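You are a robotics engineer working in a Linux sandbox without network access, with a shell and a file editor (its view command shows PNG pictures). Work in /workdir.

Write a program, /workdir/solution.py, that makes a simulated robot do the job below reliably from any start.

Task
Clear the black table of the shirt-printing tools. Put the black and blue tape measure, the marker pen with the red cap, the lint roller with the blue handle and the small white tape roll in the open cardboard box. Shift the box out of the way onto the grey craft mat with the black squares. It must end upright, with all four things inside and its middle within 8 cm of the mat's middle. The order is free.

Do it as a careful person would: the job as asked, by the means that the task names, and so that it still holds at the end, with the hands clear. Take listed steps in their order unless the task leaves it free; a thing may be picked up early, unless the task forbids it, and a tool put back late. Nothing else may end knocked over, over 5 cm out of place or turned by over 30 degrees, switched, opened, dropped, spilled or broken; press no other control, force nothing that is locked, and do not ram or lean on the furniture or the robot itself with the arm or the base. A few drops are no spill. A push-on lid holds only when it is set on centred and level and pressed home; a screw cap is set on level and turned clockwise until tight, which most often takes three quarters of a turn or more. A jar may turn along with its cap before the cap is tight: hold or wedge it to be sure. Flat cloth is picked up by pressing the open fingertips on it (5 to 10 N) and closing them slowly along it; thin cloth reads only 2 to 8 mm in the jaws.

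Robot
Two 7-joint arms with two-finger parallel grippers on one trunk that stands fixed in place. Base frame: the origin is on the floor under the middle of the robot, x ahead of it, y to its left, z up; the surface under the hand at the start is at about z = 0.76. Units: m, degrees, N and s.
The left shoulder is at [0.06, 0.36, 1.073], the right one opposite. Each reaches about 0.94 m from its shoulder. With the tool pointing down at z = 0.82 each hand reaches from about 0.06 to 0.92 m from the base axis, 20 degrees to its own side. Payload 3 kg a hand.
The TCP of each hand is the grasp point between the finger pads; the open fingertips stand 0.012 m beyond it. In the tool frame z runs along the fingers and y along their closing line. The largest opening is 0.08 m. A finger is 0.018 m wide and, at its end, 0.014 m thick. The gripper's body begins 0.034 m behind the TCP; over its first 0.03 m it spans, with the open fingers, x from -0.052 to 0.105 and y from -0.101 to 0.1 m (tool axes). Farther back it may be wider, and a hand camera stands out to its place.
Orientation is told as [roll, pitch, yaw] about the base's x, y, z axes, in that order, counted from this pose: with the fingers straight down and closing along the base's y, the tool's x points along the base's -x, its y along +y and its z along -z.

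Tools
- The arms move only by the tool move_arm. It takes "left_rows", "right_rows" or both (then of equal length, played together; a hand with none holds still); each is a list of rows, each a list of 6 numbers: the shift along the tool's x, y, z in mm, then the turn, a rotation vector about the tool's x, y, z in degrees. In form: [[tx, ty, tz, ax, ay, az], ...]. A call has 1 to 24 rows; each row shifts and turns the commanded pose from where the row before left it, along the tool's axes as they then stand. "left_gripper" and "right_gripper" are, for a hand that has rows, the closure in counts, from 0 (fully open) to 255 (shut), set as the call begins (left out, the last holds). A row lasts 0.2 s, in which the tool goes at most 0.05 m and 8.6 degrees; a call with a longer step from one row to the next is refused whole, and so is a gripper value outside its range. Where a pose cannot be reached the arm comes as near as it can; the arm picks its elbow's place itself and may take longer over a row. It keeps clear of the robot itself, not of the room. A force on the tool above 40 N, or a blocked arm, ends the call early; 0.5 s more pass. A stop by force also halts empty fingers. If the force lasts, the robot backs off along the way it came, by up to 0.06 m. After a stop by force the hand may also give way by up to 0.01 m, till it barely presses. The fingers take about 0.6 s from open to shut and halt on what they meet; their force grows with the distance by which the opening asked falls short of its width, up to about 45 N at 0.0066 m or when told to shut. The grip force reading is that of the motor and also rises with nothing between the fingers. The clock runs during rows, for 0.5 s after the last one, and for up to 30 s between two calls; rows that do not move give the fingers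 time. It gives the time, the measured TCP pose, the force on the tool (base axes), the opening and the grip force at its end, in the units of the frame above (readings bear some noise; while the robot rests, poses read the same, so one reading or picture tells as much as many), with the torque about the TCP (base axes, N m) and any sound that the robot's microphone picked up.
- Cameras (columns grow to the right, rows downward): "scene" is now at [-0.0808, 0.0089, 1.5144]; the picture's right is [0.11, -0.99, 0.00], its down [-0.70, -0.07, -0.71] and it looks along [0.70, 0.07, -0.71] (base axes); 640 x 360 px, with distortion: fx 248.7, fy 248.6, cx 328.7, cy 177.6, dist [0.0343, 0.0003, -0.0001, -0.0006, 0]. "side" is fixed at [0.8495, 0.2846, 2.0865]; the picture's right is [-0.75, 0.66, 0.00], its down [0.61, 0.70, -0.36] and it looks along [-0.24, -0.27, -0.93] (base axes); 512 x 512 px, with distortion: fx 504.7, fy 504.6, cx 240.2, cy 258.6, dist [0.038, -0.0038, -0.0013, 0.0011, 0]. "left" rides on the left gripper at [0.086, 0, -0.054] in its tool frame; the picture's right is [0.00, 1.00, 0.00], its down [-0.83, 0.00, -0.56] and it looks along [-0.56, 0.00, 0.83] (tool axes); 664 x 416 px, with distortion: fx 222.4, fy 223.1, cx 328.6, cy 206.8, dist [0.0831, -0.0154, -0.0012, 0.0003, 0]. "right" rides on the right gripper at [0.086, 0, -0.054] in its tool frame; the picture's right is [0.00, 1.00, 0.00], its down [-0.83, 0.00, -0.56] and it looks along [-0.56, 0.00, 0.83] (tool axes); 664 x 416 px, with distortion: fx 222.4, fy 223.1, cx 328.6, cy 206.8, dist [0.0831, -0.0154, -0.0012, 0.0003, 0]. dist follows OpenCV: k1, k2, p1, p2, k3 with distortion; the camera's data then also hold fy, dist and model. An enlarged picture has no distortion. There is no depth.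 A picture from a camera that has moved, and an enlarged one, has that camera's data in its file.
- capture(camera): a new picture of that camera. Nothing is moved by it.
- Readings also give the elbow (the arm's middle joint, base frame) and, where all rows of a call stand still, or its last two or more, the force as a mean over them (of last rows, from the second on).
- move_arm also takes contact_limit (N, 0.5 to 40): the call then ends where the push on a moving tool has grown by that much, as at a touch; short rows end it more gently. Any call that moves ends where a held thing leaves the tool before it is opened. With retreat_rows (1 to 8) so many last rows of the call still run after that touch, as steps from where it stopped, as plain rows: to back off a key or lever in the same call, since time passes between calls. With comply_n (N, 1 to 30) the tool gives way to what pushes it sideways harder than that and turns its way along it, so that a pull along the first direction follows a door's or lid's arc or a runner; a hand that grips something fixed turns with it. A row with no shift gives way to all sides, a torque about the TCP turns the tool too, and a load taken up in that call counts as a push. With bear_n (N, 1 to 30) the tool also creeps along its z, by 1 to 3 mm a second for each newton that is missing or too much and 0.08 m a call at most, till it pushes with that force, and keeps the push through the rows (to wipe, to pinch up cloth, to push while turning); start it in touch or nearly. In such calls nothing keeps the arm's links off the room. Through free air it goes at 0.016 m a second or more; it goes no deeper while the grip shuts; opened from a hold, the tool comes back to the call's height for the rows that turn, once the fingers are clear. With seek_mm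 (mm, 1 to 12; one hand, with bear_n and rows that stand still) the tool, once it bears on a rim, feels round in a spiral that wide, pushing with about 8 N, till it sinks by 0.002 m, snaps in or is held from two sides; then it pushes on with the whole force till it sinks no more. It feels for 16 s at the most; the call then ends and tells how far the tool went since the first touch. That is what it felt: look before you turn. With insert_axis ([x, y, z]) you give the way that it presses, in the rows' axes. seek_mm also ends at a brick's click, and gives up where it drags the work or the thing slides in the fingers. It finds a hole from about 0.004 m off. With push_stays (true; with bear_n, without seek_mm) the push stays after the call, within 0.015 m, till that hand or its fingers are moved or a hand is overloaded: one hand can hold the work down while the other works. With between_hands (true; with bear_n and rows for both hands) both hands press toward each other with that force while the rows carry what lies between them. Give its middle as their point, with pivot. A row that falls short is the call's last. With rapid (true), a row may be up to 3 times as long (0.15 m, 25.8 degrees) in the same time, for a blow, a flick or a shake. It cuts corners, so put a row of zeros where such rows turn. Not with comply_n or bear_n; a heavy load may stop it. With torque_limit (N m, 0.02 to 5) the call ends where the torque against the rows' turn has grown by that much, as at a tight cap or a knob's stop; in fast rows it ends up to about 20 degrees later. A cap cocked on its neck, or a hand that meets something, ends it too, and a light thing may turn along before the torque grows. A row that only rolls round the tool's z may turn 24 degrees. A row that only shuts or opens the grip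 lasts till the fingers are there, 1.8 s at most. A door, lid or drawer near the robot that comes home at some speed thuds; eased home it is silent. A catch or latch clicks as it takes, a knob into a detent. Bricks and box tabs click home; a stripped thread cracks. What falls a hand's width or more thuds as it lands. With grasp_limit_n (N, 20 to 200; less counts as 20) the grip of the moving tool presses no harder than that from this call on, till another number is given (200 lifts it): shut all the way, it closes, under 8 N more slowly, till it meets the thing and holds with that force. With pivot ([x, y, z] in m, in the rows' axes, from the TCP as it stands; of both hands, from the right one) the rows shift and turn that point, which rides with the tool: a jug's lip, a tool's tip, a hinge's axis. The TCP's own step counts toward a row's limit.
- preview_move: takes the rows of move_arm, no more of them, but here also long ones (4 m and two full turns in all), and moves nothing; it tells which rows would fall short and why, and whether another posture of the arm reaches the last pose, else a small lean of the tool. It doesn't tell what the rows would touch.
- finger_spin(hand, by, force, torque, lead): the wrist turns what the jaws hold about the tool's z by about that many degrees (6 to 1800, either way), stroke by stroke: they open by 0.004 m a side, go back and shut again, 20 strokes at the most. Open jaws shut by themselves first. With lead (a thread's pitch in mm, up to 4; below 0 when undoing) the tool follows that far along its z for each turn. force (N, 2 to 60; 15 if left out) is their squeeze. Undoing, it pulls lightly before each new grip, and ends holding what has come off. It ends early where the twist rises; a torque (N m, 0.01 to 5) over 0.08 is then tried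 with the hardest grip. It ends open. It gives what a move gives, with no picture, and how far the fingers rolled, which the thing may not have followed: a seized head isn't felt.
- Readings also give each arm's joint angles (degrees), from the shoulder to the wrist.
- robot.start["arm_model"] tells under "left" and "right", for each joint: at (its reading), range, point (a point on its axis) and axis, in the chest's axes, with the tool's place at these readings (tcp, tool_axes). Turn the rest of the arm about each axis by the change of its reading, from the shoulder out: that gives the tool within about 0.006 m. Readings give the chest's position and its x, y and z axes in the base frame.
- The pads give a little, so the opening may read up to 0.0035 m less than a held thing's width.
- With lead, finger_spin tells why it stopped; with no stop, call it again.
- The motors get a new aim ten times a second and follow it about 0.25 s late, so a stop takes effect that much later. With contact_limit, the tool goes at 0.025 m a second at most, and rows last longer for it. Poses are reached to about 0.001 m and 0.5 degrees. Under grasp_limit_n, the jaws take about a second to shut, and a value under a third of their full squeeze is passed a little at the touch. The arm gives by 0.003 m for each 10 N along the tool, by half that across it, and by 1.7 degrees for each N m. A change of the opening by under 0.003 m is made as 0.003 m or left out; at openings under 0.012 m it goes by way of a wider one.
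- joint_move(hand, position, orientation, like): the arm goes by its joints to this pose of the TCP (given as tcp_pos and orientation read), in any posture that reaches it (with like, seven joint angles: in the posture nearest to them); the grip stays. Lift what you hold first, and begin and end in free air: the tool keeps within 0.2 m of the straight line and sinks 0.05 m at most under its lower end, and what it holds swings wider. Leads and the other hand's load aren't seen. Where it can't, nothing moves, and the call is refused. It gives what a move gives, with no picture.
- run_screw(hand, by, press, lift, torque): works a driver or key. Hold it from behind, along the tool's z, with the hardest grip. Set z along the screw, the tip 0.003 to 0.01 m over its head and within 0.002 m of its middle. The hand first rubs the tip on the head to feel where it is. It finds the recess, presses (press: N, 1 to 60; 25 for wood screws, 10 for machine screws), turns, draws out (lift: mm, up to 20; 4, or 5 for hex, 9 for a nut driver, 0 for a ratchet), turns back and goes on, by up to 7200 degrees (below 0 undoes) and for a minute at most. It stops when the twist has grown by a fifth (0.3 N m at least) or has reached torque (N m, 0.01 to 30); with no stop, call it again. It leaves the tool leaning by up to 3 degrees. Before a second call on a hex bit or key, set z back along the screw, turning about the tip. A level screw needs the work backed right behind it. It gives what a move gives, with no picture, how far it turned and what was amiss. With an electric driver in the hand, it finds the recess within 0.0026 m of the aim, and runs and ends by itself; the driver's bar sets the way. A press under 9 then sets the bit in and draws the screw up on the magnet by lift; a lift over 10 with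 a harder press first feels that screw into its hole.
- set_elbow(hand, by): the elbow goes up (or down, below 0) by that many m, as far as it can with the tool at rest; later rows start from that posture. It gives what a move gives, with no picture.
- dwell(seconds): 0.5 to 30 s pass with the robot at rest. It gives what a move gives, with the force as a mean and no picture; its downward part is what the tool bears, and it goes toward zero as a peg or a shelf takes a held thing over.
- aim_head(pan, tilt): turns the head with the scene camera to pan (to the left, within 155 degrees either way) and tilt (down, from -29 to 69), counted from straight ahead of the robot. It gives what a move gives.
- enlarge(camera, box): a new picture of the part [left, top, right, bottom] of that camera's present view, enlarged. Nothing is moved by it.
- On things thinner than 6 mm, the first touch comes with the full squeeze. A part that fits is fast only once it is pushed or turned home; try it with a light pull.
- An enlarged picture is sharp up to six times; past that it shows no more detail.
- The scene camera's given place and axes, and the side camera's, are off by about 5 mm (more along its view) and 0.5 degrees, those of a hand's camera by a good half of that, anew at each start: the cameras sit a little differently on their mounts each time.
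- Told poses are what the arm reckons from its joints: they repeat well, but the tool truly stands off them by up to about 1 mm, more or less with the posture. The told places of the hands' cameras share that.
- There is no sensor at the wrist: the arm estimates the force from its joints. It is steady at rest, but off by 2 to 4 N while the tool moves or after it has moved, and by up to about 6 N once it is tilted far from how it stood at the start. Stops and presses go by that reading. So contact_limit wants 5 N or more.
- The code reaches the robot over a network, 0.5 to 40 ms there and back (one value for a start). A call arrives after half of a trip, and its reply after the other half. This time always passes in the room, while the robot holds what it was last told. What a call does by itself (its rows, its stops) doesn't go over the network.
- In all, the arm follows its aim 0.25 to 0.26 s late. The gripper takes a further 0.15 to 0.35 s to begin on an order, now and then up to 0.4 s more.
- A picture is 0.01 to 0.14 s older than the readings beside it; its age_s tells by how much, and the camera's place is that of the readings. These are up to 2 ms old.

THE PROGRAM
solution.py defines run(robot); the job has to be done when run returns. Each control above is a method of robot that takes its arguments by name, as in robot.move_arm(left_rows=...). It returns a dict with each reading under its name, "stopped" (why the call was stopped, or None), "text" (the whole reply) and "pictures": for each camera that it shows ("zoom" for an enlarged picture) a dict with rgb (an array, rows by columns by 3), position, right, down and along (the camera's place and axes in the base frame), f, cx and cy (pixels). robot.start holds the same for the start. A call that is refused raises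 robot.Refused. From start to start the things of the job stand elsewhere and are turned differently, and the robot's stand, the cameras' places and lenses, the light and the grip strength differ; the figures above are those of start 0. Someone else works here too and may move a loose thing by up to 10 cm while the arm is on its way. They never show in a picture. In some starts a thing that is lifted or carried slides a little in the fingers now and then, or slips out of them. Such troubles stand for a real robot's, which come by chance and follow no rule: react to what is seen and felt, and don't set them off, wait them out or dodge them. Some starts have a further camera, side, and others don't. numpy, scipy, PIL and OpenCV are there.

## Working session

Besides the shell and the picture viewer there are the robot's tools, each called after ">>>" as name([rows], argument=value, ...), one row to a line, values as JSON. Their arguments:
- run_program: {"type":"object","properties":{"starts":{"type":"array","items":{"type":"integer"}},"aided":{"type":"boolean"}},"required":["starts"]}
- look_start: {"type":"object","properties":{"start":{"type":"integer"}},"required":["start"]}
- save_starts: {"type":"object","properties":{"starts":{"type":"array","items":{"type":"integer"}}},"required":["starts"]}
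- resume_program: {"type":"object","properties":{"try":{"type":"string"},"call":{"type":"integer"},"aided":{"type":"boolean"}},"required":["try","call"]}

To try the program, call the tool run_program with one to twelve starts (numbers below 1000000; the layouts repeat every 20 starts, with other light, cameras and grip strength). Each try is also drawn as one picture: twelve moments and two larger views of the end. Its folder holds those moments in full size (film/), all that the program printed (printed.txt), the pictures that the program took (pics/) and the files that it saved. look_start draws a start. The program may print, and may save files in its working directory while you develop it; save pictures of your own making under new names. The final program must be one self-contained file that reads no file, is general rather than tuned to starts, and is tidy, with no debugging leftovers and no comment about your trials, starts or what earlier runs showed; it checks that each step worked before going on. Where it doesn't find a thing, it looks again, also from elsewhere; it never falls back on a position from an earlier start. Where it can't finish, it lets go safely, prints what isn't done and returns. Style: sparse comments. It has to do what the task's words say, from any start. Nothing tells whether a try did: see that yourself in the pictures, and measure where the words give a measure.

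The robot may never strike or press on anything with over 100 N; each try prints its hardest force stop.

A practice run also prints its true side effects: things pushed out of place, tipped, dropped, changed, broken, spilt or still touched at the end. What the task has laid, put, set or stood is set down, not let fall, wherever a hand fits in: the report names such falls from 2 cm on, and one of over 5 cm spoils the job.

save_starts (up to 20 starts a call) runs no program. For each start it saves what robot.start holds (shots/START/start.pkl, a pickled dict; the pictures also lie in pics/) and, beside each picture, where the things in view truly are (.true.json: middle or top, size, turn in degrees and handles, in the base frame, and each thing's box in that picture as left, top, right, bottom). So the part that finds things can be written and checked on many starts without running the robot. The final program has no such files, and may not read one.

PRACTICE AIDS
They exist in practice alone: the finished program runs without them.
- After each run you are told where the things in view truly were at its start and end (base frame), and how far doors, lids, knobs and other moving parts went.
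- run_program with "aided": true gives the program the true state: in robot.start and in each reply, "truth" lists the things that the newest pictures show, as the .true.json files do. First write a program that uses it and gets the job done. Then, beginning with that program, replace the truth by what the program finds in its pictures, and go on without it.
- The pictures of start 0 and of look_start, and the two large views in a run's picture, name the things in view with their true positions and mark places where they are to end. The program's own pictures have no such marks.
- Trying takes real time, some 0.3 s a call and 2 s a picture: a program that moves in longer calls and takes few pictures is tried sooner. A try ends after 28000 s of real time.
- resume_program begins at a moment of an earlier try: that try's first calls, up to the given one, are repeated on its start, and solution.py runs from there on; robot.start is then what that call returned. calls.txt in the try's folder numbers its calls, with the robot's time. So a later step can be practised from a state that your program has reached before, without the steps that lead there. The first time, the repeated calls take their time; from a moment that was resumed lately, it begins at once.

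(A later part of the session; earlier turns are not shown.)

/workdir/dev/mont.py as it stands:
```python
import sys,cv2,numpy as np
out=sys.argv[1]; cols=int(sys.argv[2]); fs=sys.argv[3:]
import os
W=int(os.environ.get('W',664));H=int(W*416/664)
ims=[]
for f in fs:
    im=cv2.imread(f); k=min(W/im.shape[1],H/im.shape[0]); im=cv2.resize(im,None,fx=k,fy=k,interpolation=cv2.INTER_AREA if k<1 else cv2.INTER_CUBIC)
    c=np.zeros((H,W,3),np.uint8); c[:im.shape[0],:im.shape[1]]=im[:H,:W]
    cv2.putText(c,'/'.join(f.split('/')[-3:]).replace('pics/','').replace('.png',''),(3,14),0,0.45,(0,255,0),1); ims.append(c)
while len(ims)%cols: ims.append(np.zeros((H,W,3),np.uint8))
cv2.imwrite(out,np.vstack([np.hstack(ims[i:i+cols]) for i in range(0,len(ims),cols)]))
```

```bash
cd /workdir
ls runs/007_start4/pics/*.png | head -40; W=480 python3 dev/mont.py pics/m.png 4 $(ls runs/007_start4/pics/*.png | sed -n 5,28p)
```

```text
runs/007_start4/pics/000_left.png
runs/007_start4/pics/000_right.png
runs/007_start4/pics/000_scene.png
runs/007_start4/pics/000_side.png
runs/007_start4/pics/003_left.png
runs/007_start4/pics/006_left.png
runs/007_start4/pics/009_left.png
runs/007_start4/pics/017_left.png
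runs/007_start4/pics/023_left.png
runs/007_start4/pics/026_left.png
runs/007_start4/pics/029_right.png
runs/007_start4/pics/033_left.png
runs/007_start4/pics/036_left.png
runs/007_start4/pics/044_left.png
runs/007_start4/pics/064_left.png
runs/007_start4/pics/067_left.png
runs/007_start4/pics/070_left.png
runs/007_start4/pics/078_left.png
runs/007_start4/pics/098_left.png
runs/007_start4/pics/100_left.png
runs/007_start4/pics/103_left.png
runs/007_start4/pics/111_left.png
runs/007_start4/pics/125_left.png
runs/007_start4/pics/129_right.png
runs/007_start4/pics/132_right.png
runs/007_start4/pics/139_right.png
runs/007_start4/pics/151_right.png
runs/007_start4/pics/155_left.png
runs/007_start4/pics/158_left.png
runs/007_start4/pics/165_left.png
runs/007_start4/pics/171_left.png
```

View /workdir/pics/m.png

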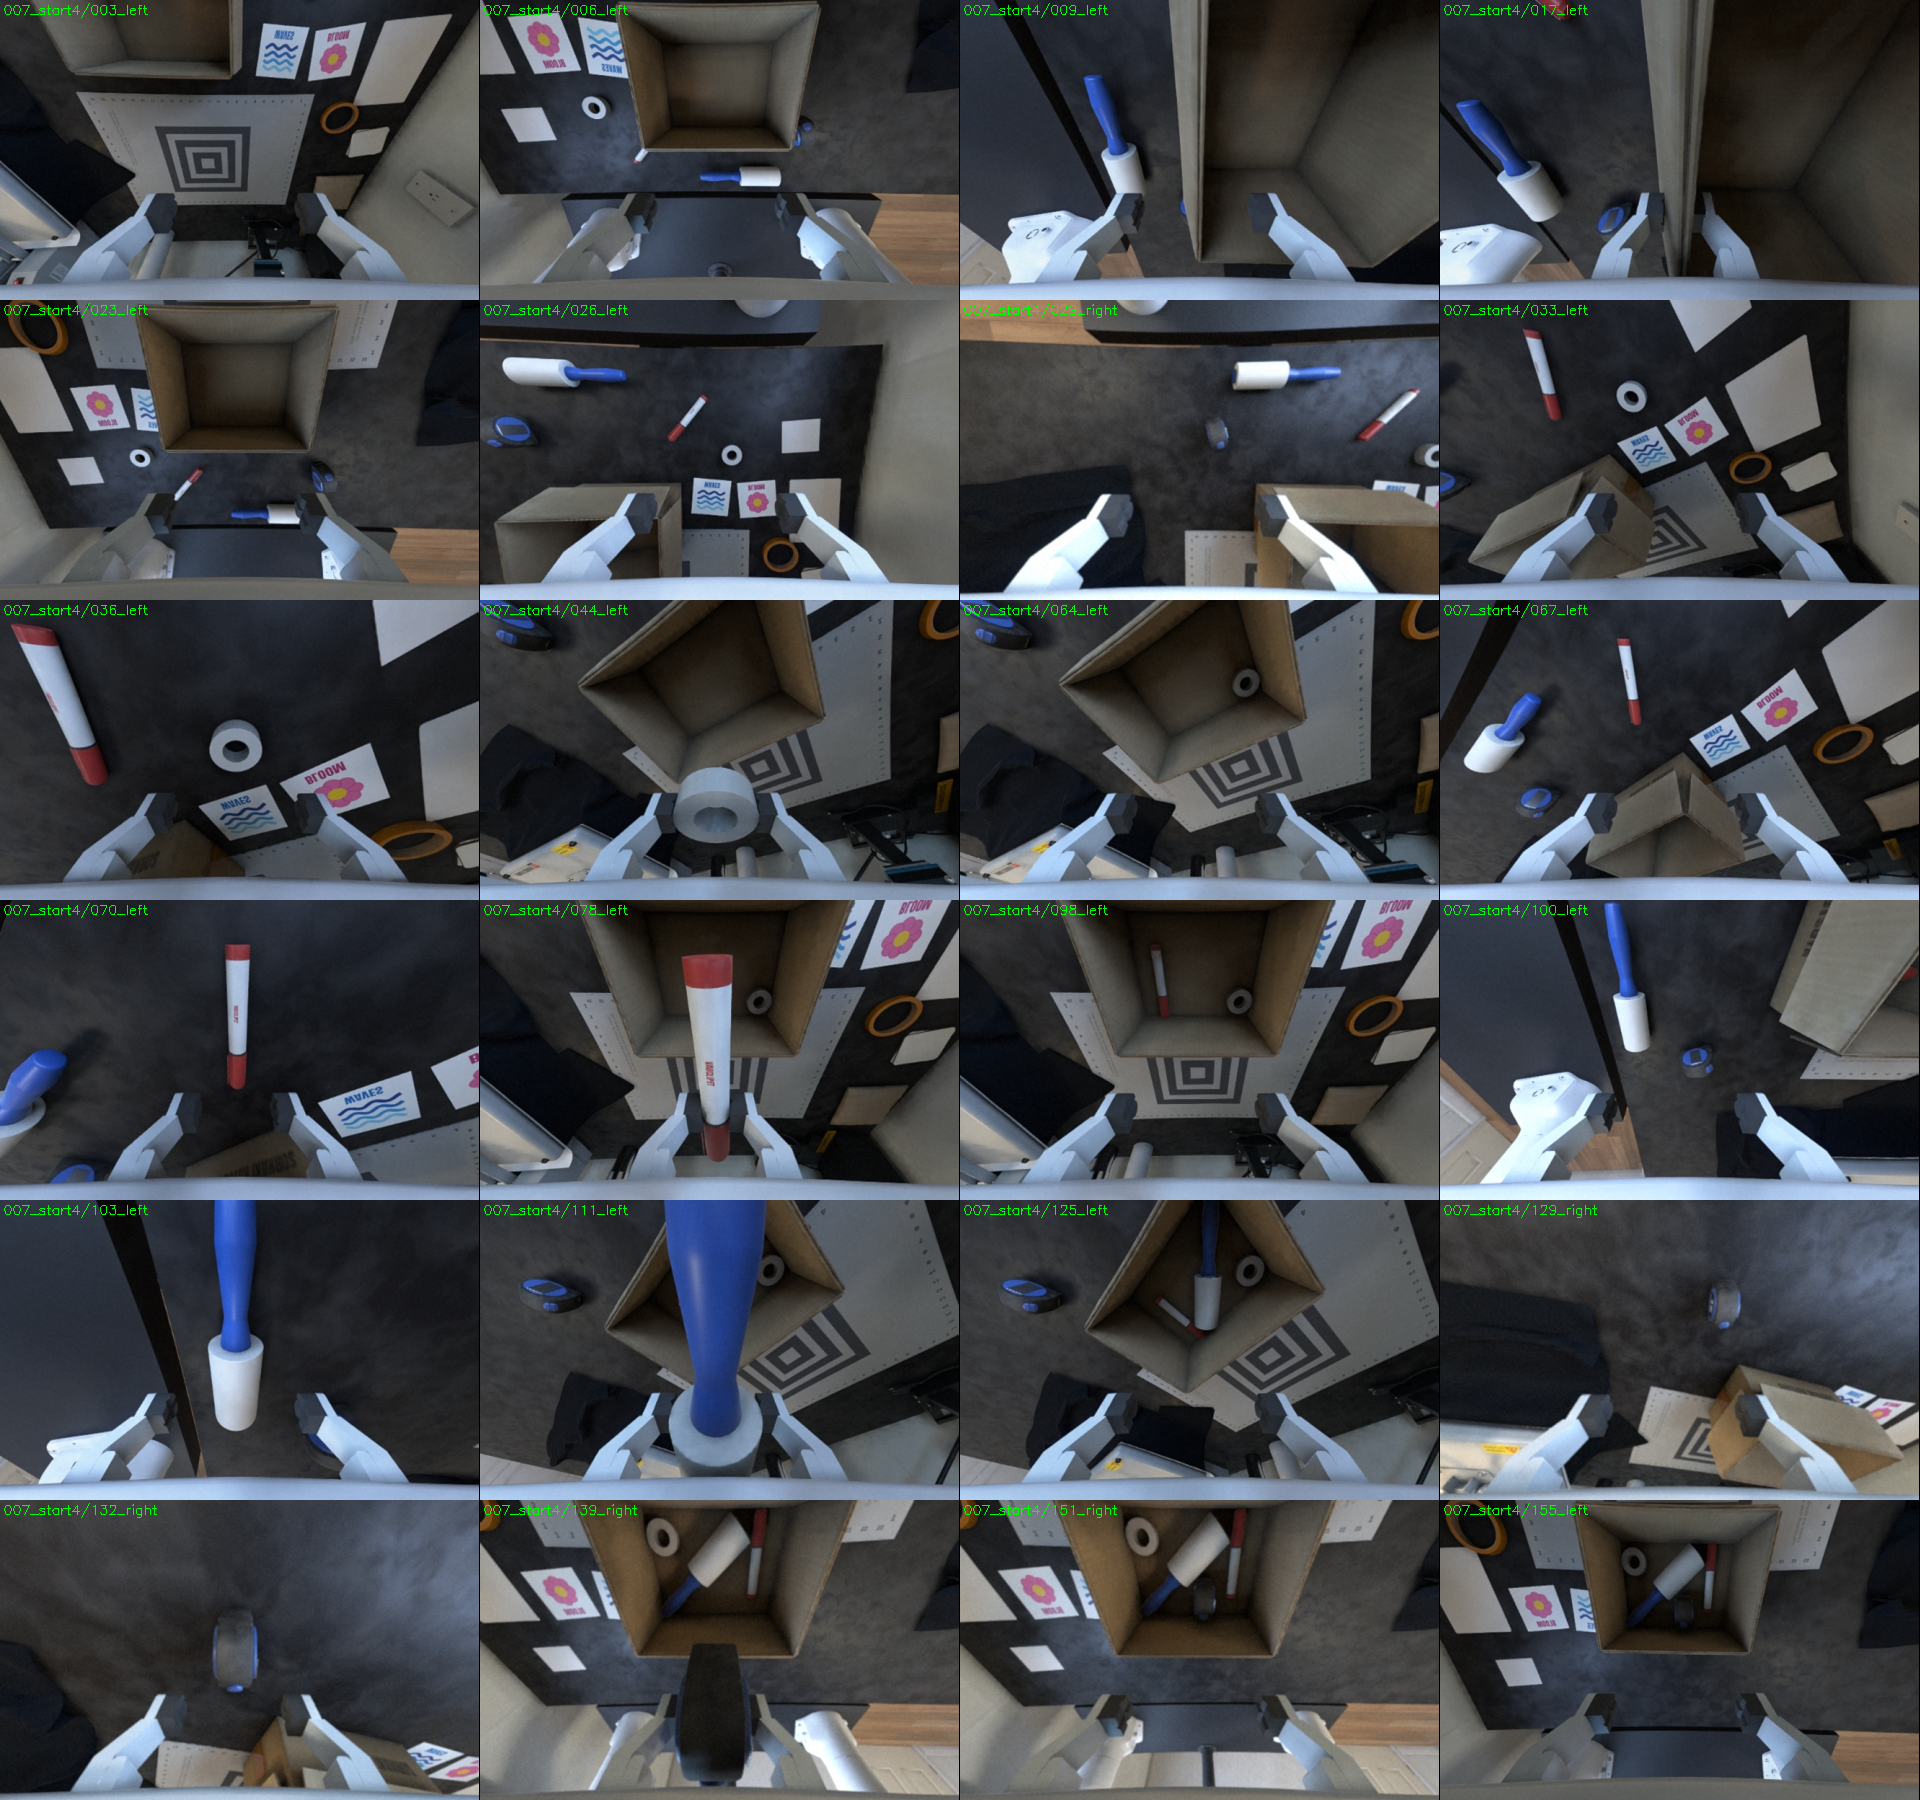

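```bash
cd /workdir; python3 - <<'EOF'
import json,glob,numpy as np
for s in (0,5):
    T={}
    for f in sorted(glob.glob(f'shots/{s}/**/*.true.json',recursive=True)):
        d=json.load(open(f))
        for t in (d if isinstance(d,list) else d['things']): T[t['name']]=t
    m=np.array(T['craft mat']['centre'])*[1,1,0]
    for n,t in T.items(): print(s,n,np.round(np.array(t['centre'])-m,3),t.get('size'),t.get('yaw'),t.get('foot_top_z'))
EOF
W=900 python3 dev/mont.py pics/m.png 2 shots/5/pics/*scene.png shots/0/pics/*side.png runs/007_start5/pics/003_left.png runs/007_start6/pics/003_left.png; ls shots/5/pics runs/007_start5/pics | head -20
```

```text
0 tape measure [-0.542 -0.354  0.793] [0.072, 0.032, 0.067] 29.0 [0.76, 0.827]
0 open cardboard box [-0.4   -0.03   0.849] [0.288, 0.227, 0.16] -92.0 [0.758, 0.939]
0 marker pen [-0.532  0.077  0.768] [0.135, 0.02, 0.018] -167.0 [0.755, 0.782]
0 lint roller [-0.622 -0.09   0.786] [0.216, 0.029, 0.029] -90.0 [0.77, 0.801]
0 white tape roll [-0.475  0.174  0.769] [0.05, 0.049, 0.018] 135.0 [0.76, 0.778]
0 craft mat [0.    0.    0.761] [0.622, 0.464, 0.002] -90.0 [0.76, 0.762]
5 tape measure [-0.449 -0.224  0.793] [0.072, 0.032, 0.067] -145.0 [0.76, 0.827]
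5 open cardboard box [-0.403 -0.032  0.84 ] [0.288, 0.227, 0.16] -90.0 [0.76, 0.92]
5 marker pen [-0.591  0.208  0.769] [0.135, 0.02, 0.018] 1.0 [0.76, 0.778]
5 lint roller [-0.622 -0.09   0.786] [0.216, 0.029, 0.029] -90.0 [0.77, 0.801]
5 white tape roll [-0.618  0.274  0.769] [0.05, 0.049, 0.018] -112.0 [0.76, 0.778]
5 craft mat [0.    0.    0.761] [0.622, 0.464, 0.002] -90.0 [0.76, 0.762]
5 sticky roll [-0.622 -0.144  0.786] None None None
runs/007_start5/pics:
000_left.json
000_left.png
000_right.json
000_right.png
000_scene.json
000_scene.png
000_side.json
000_side.png
004_left.json
004_left.png
007_left.json
007_left.png
010_left.json
010_left.png
018_left.json
018_left.png
024_left.json
024_left.png
027_left.json[ WARN:0@0.053] global loadsave.cpp:275 findDecoder imread_('runs/007_start5/pics/003_left.png'): can't open/read file: check file path/integrity
Traceback (most recent call last):
  File "/workdir/dev/mont.py", line 7, in <module>
    im=cv2.imread(f); k=min(W/im.shape[1],H/im.shape[0]); im=cv2.resize(im,None,fx=k,fy=k,interpolation=cv2.INTER_AREA if k<1 else cv2.INTER_CUBIC)
                              ^^^^^^^^
AttributeError: 'NoneType' object has no attribute 'shape'
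```

View /workdir/pics/m.png

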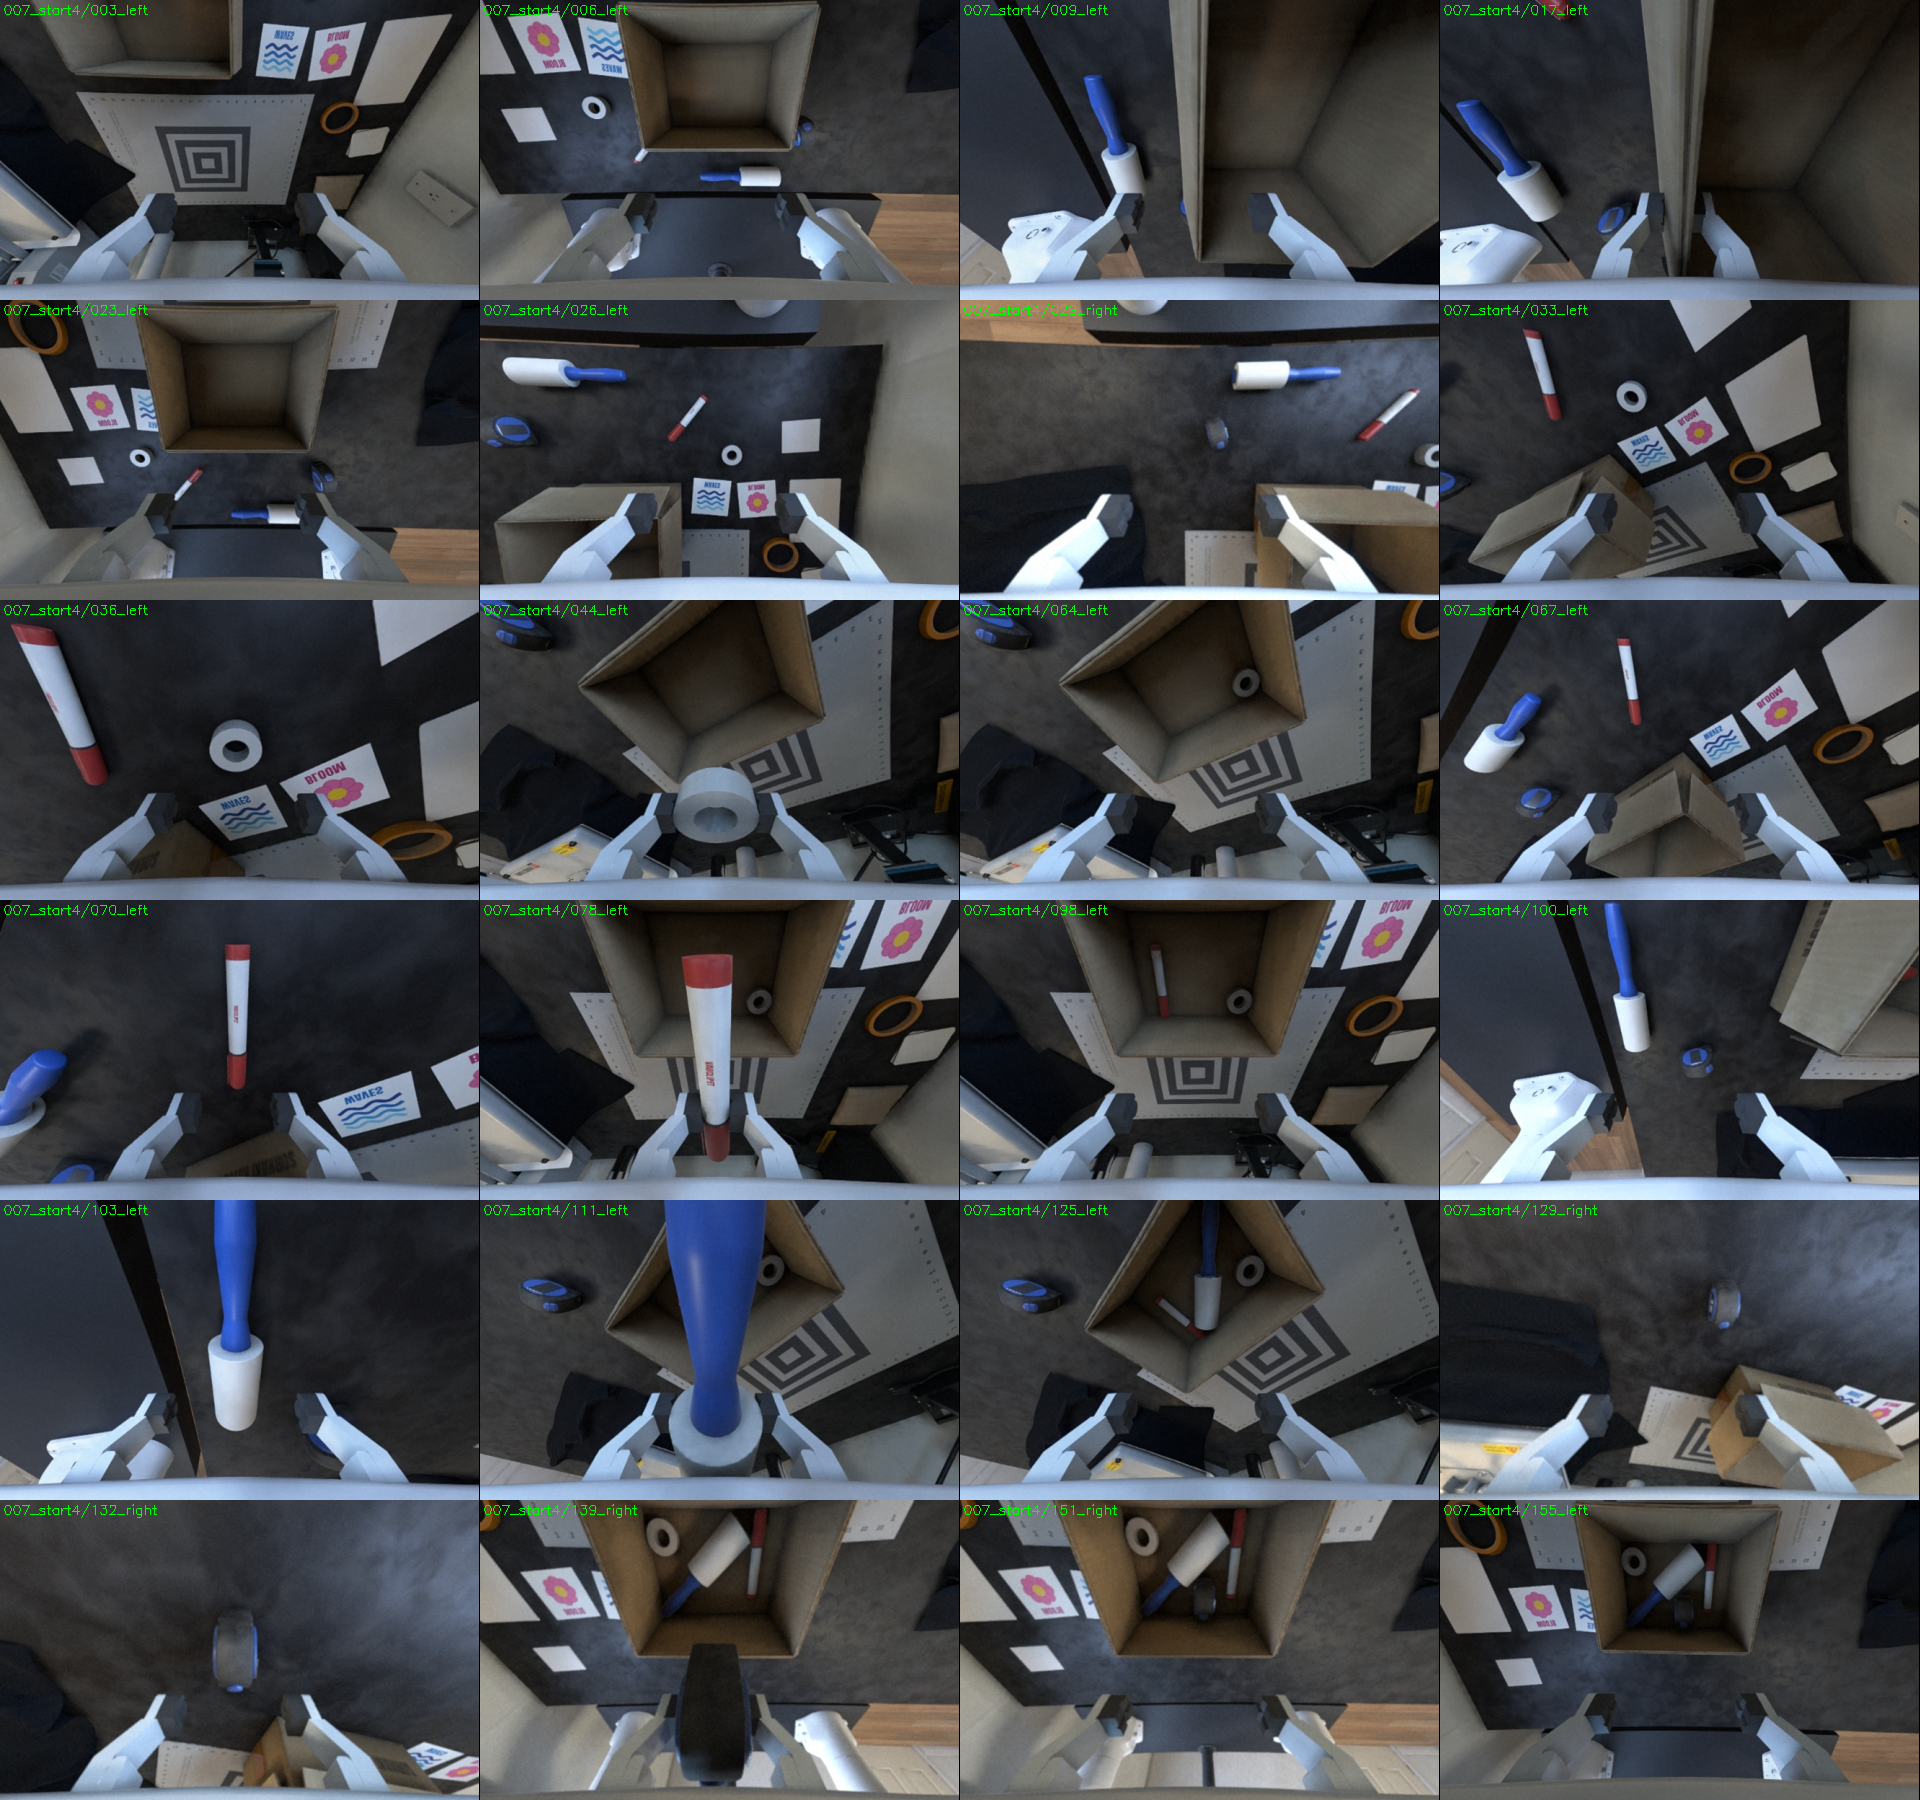

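```bash
cd /workdir; W=800 python3 dev/mont.py pics/m2.png 2 shots/5/pics/*scene.png runs/007_start5/pics/000_side.png runs/007_start5/pics/004_left.png runs/007_start5/pics/024_left.png
```

```text
(no output)
```

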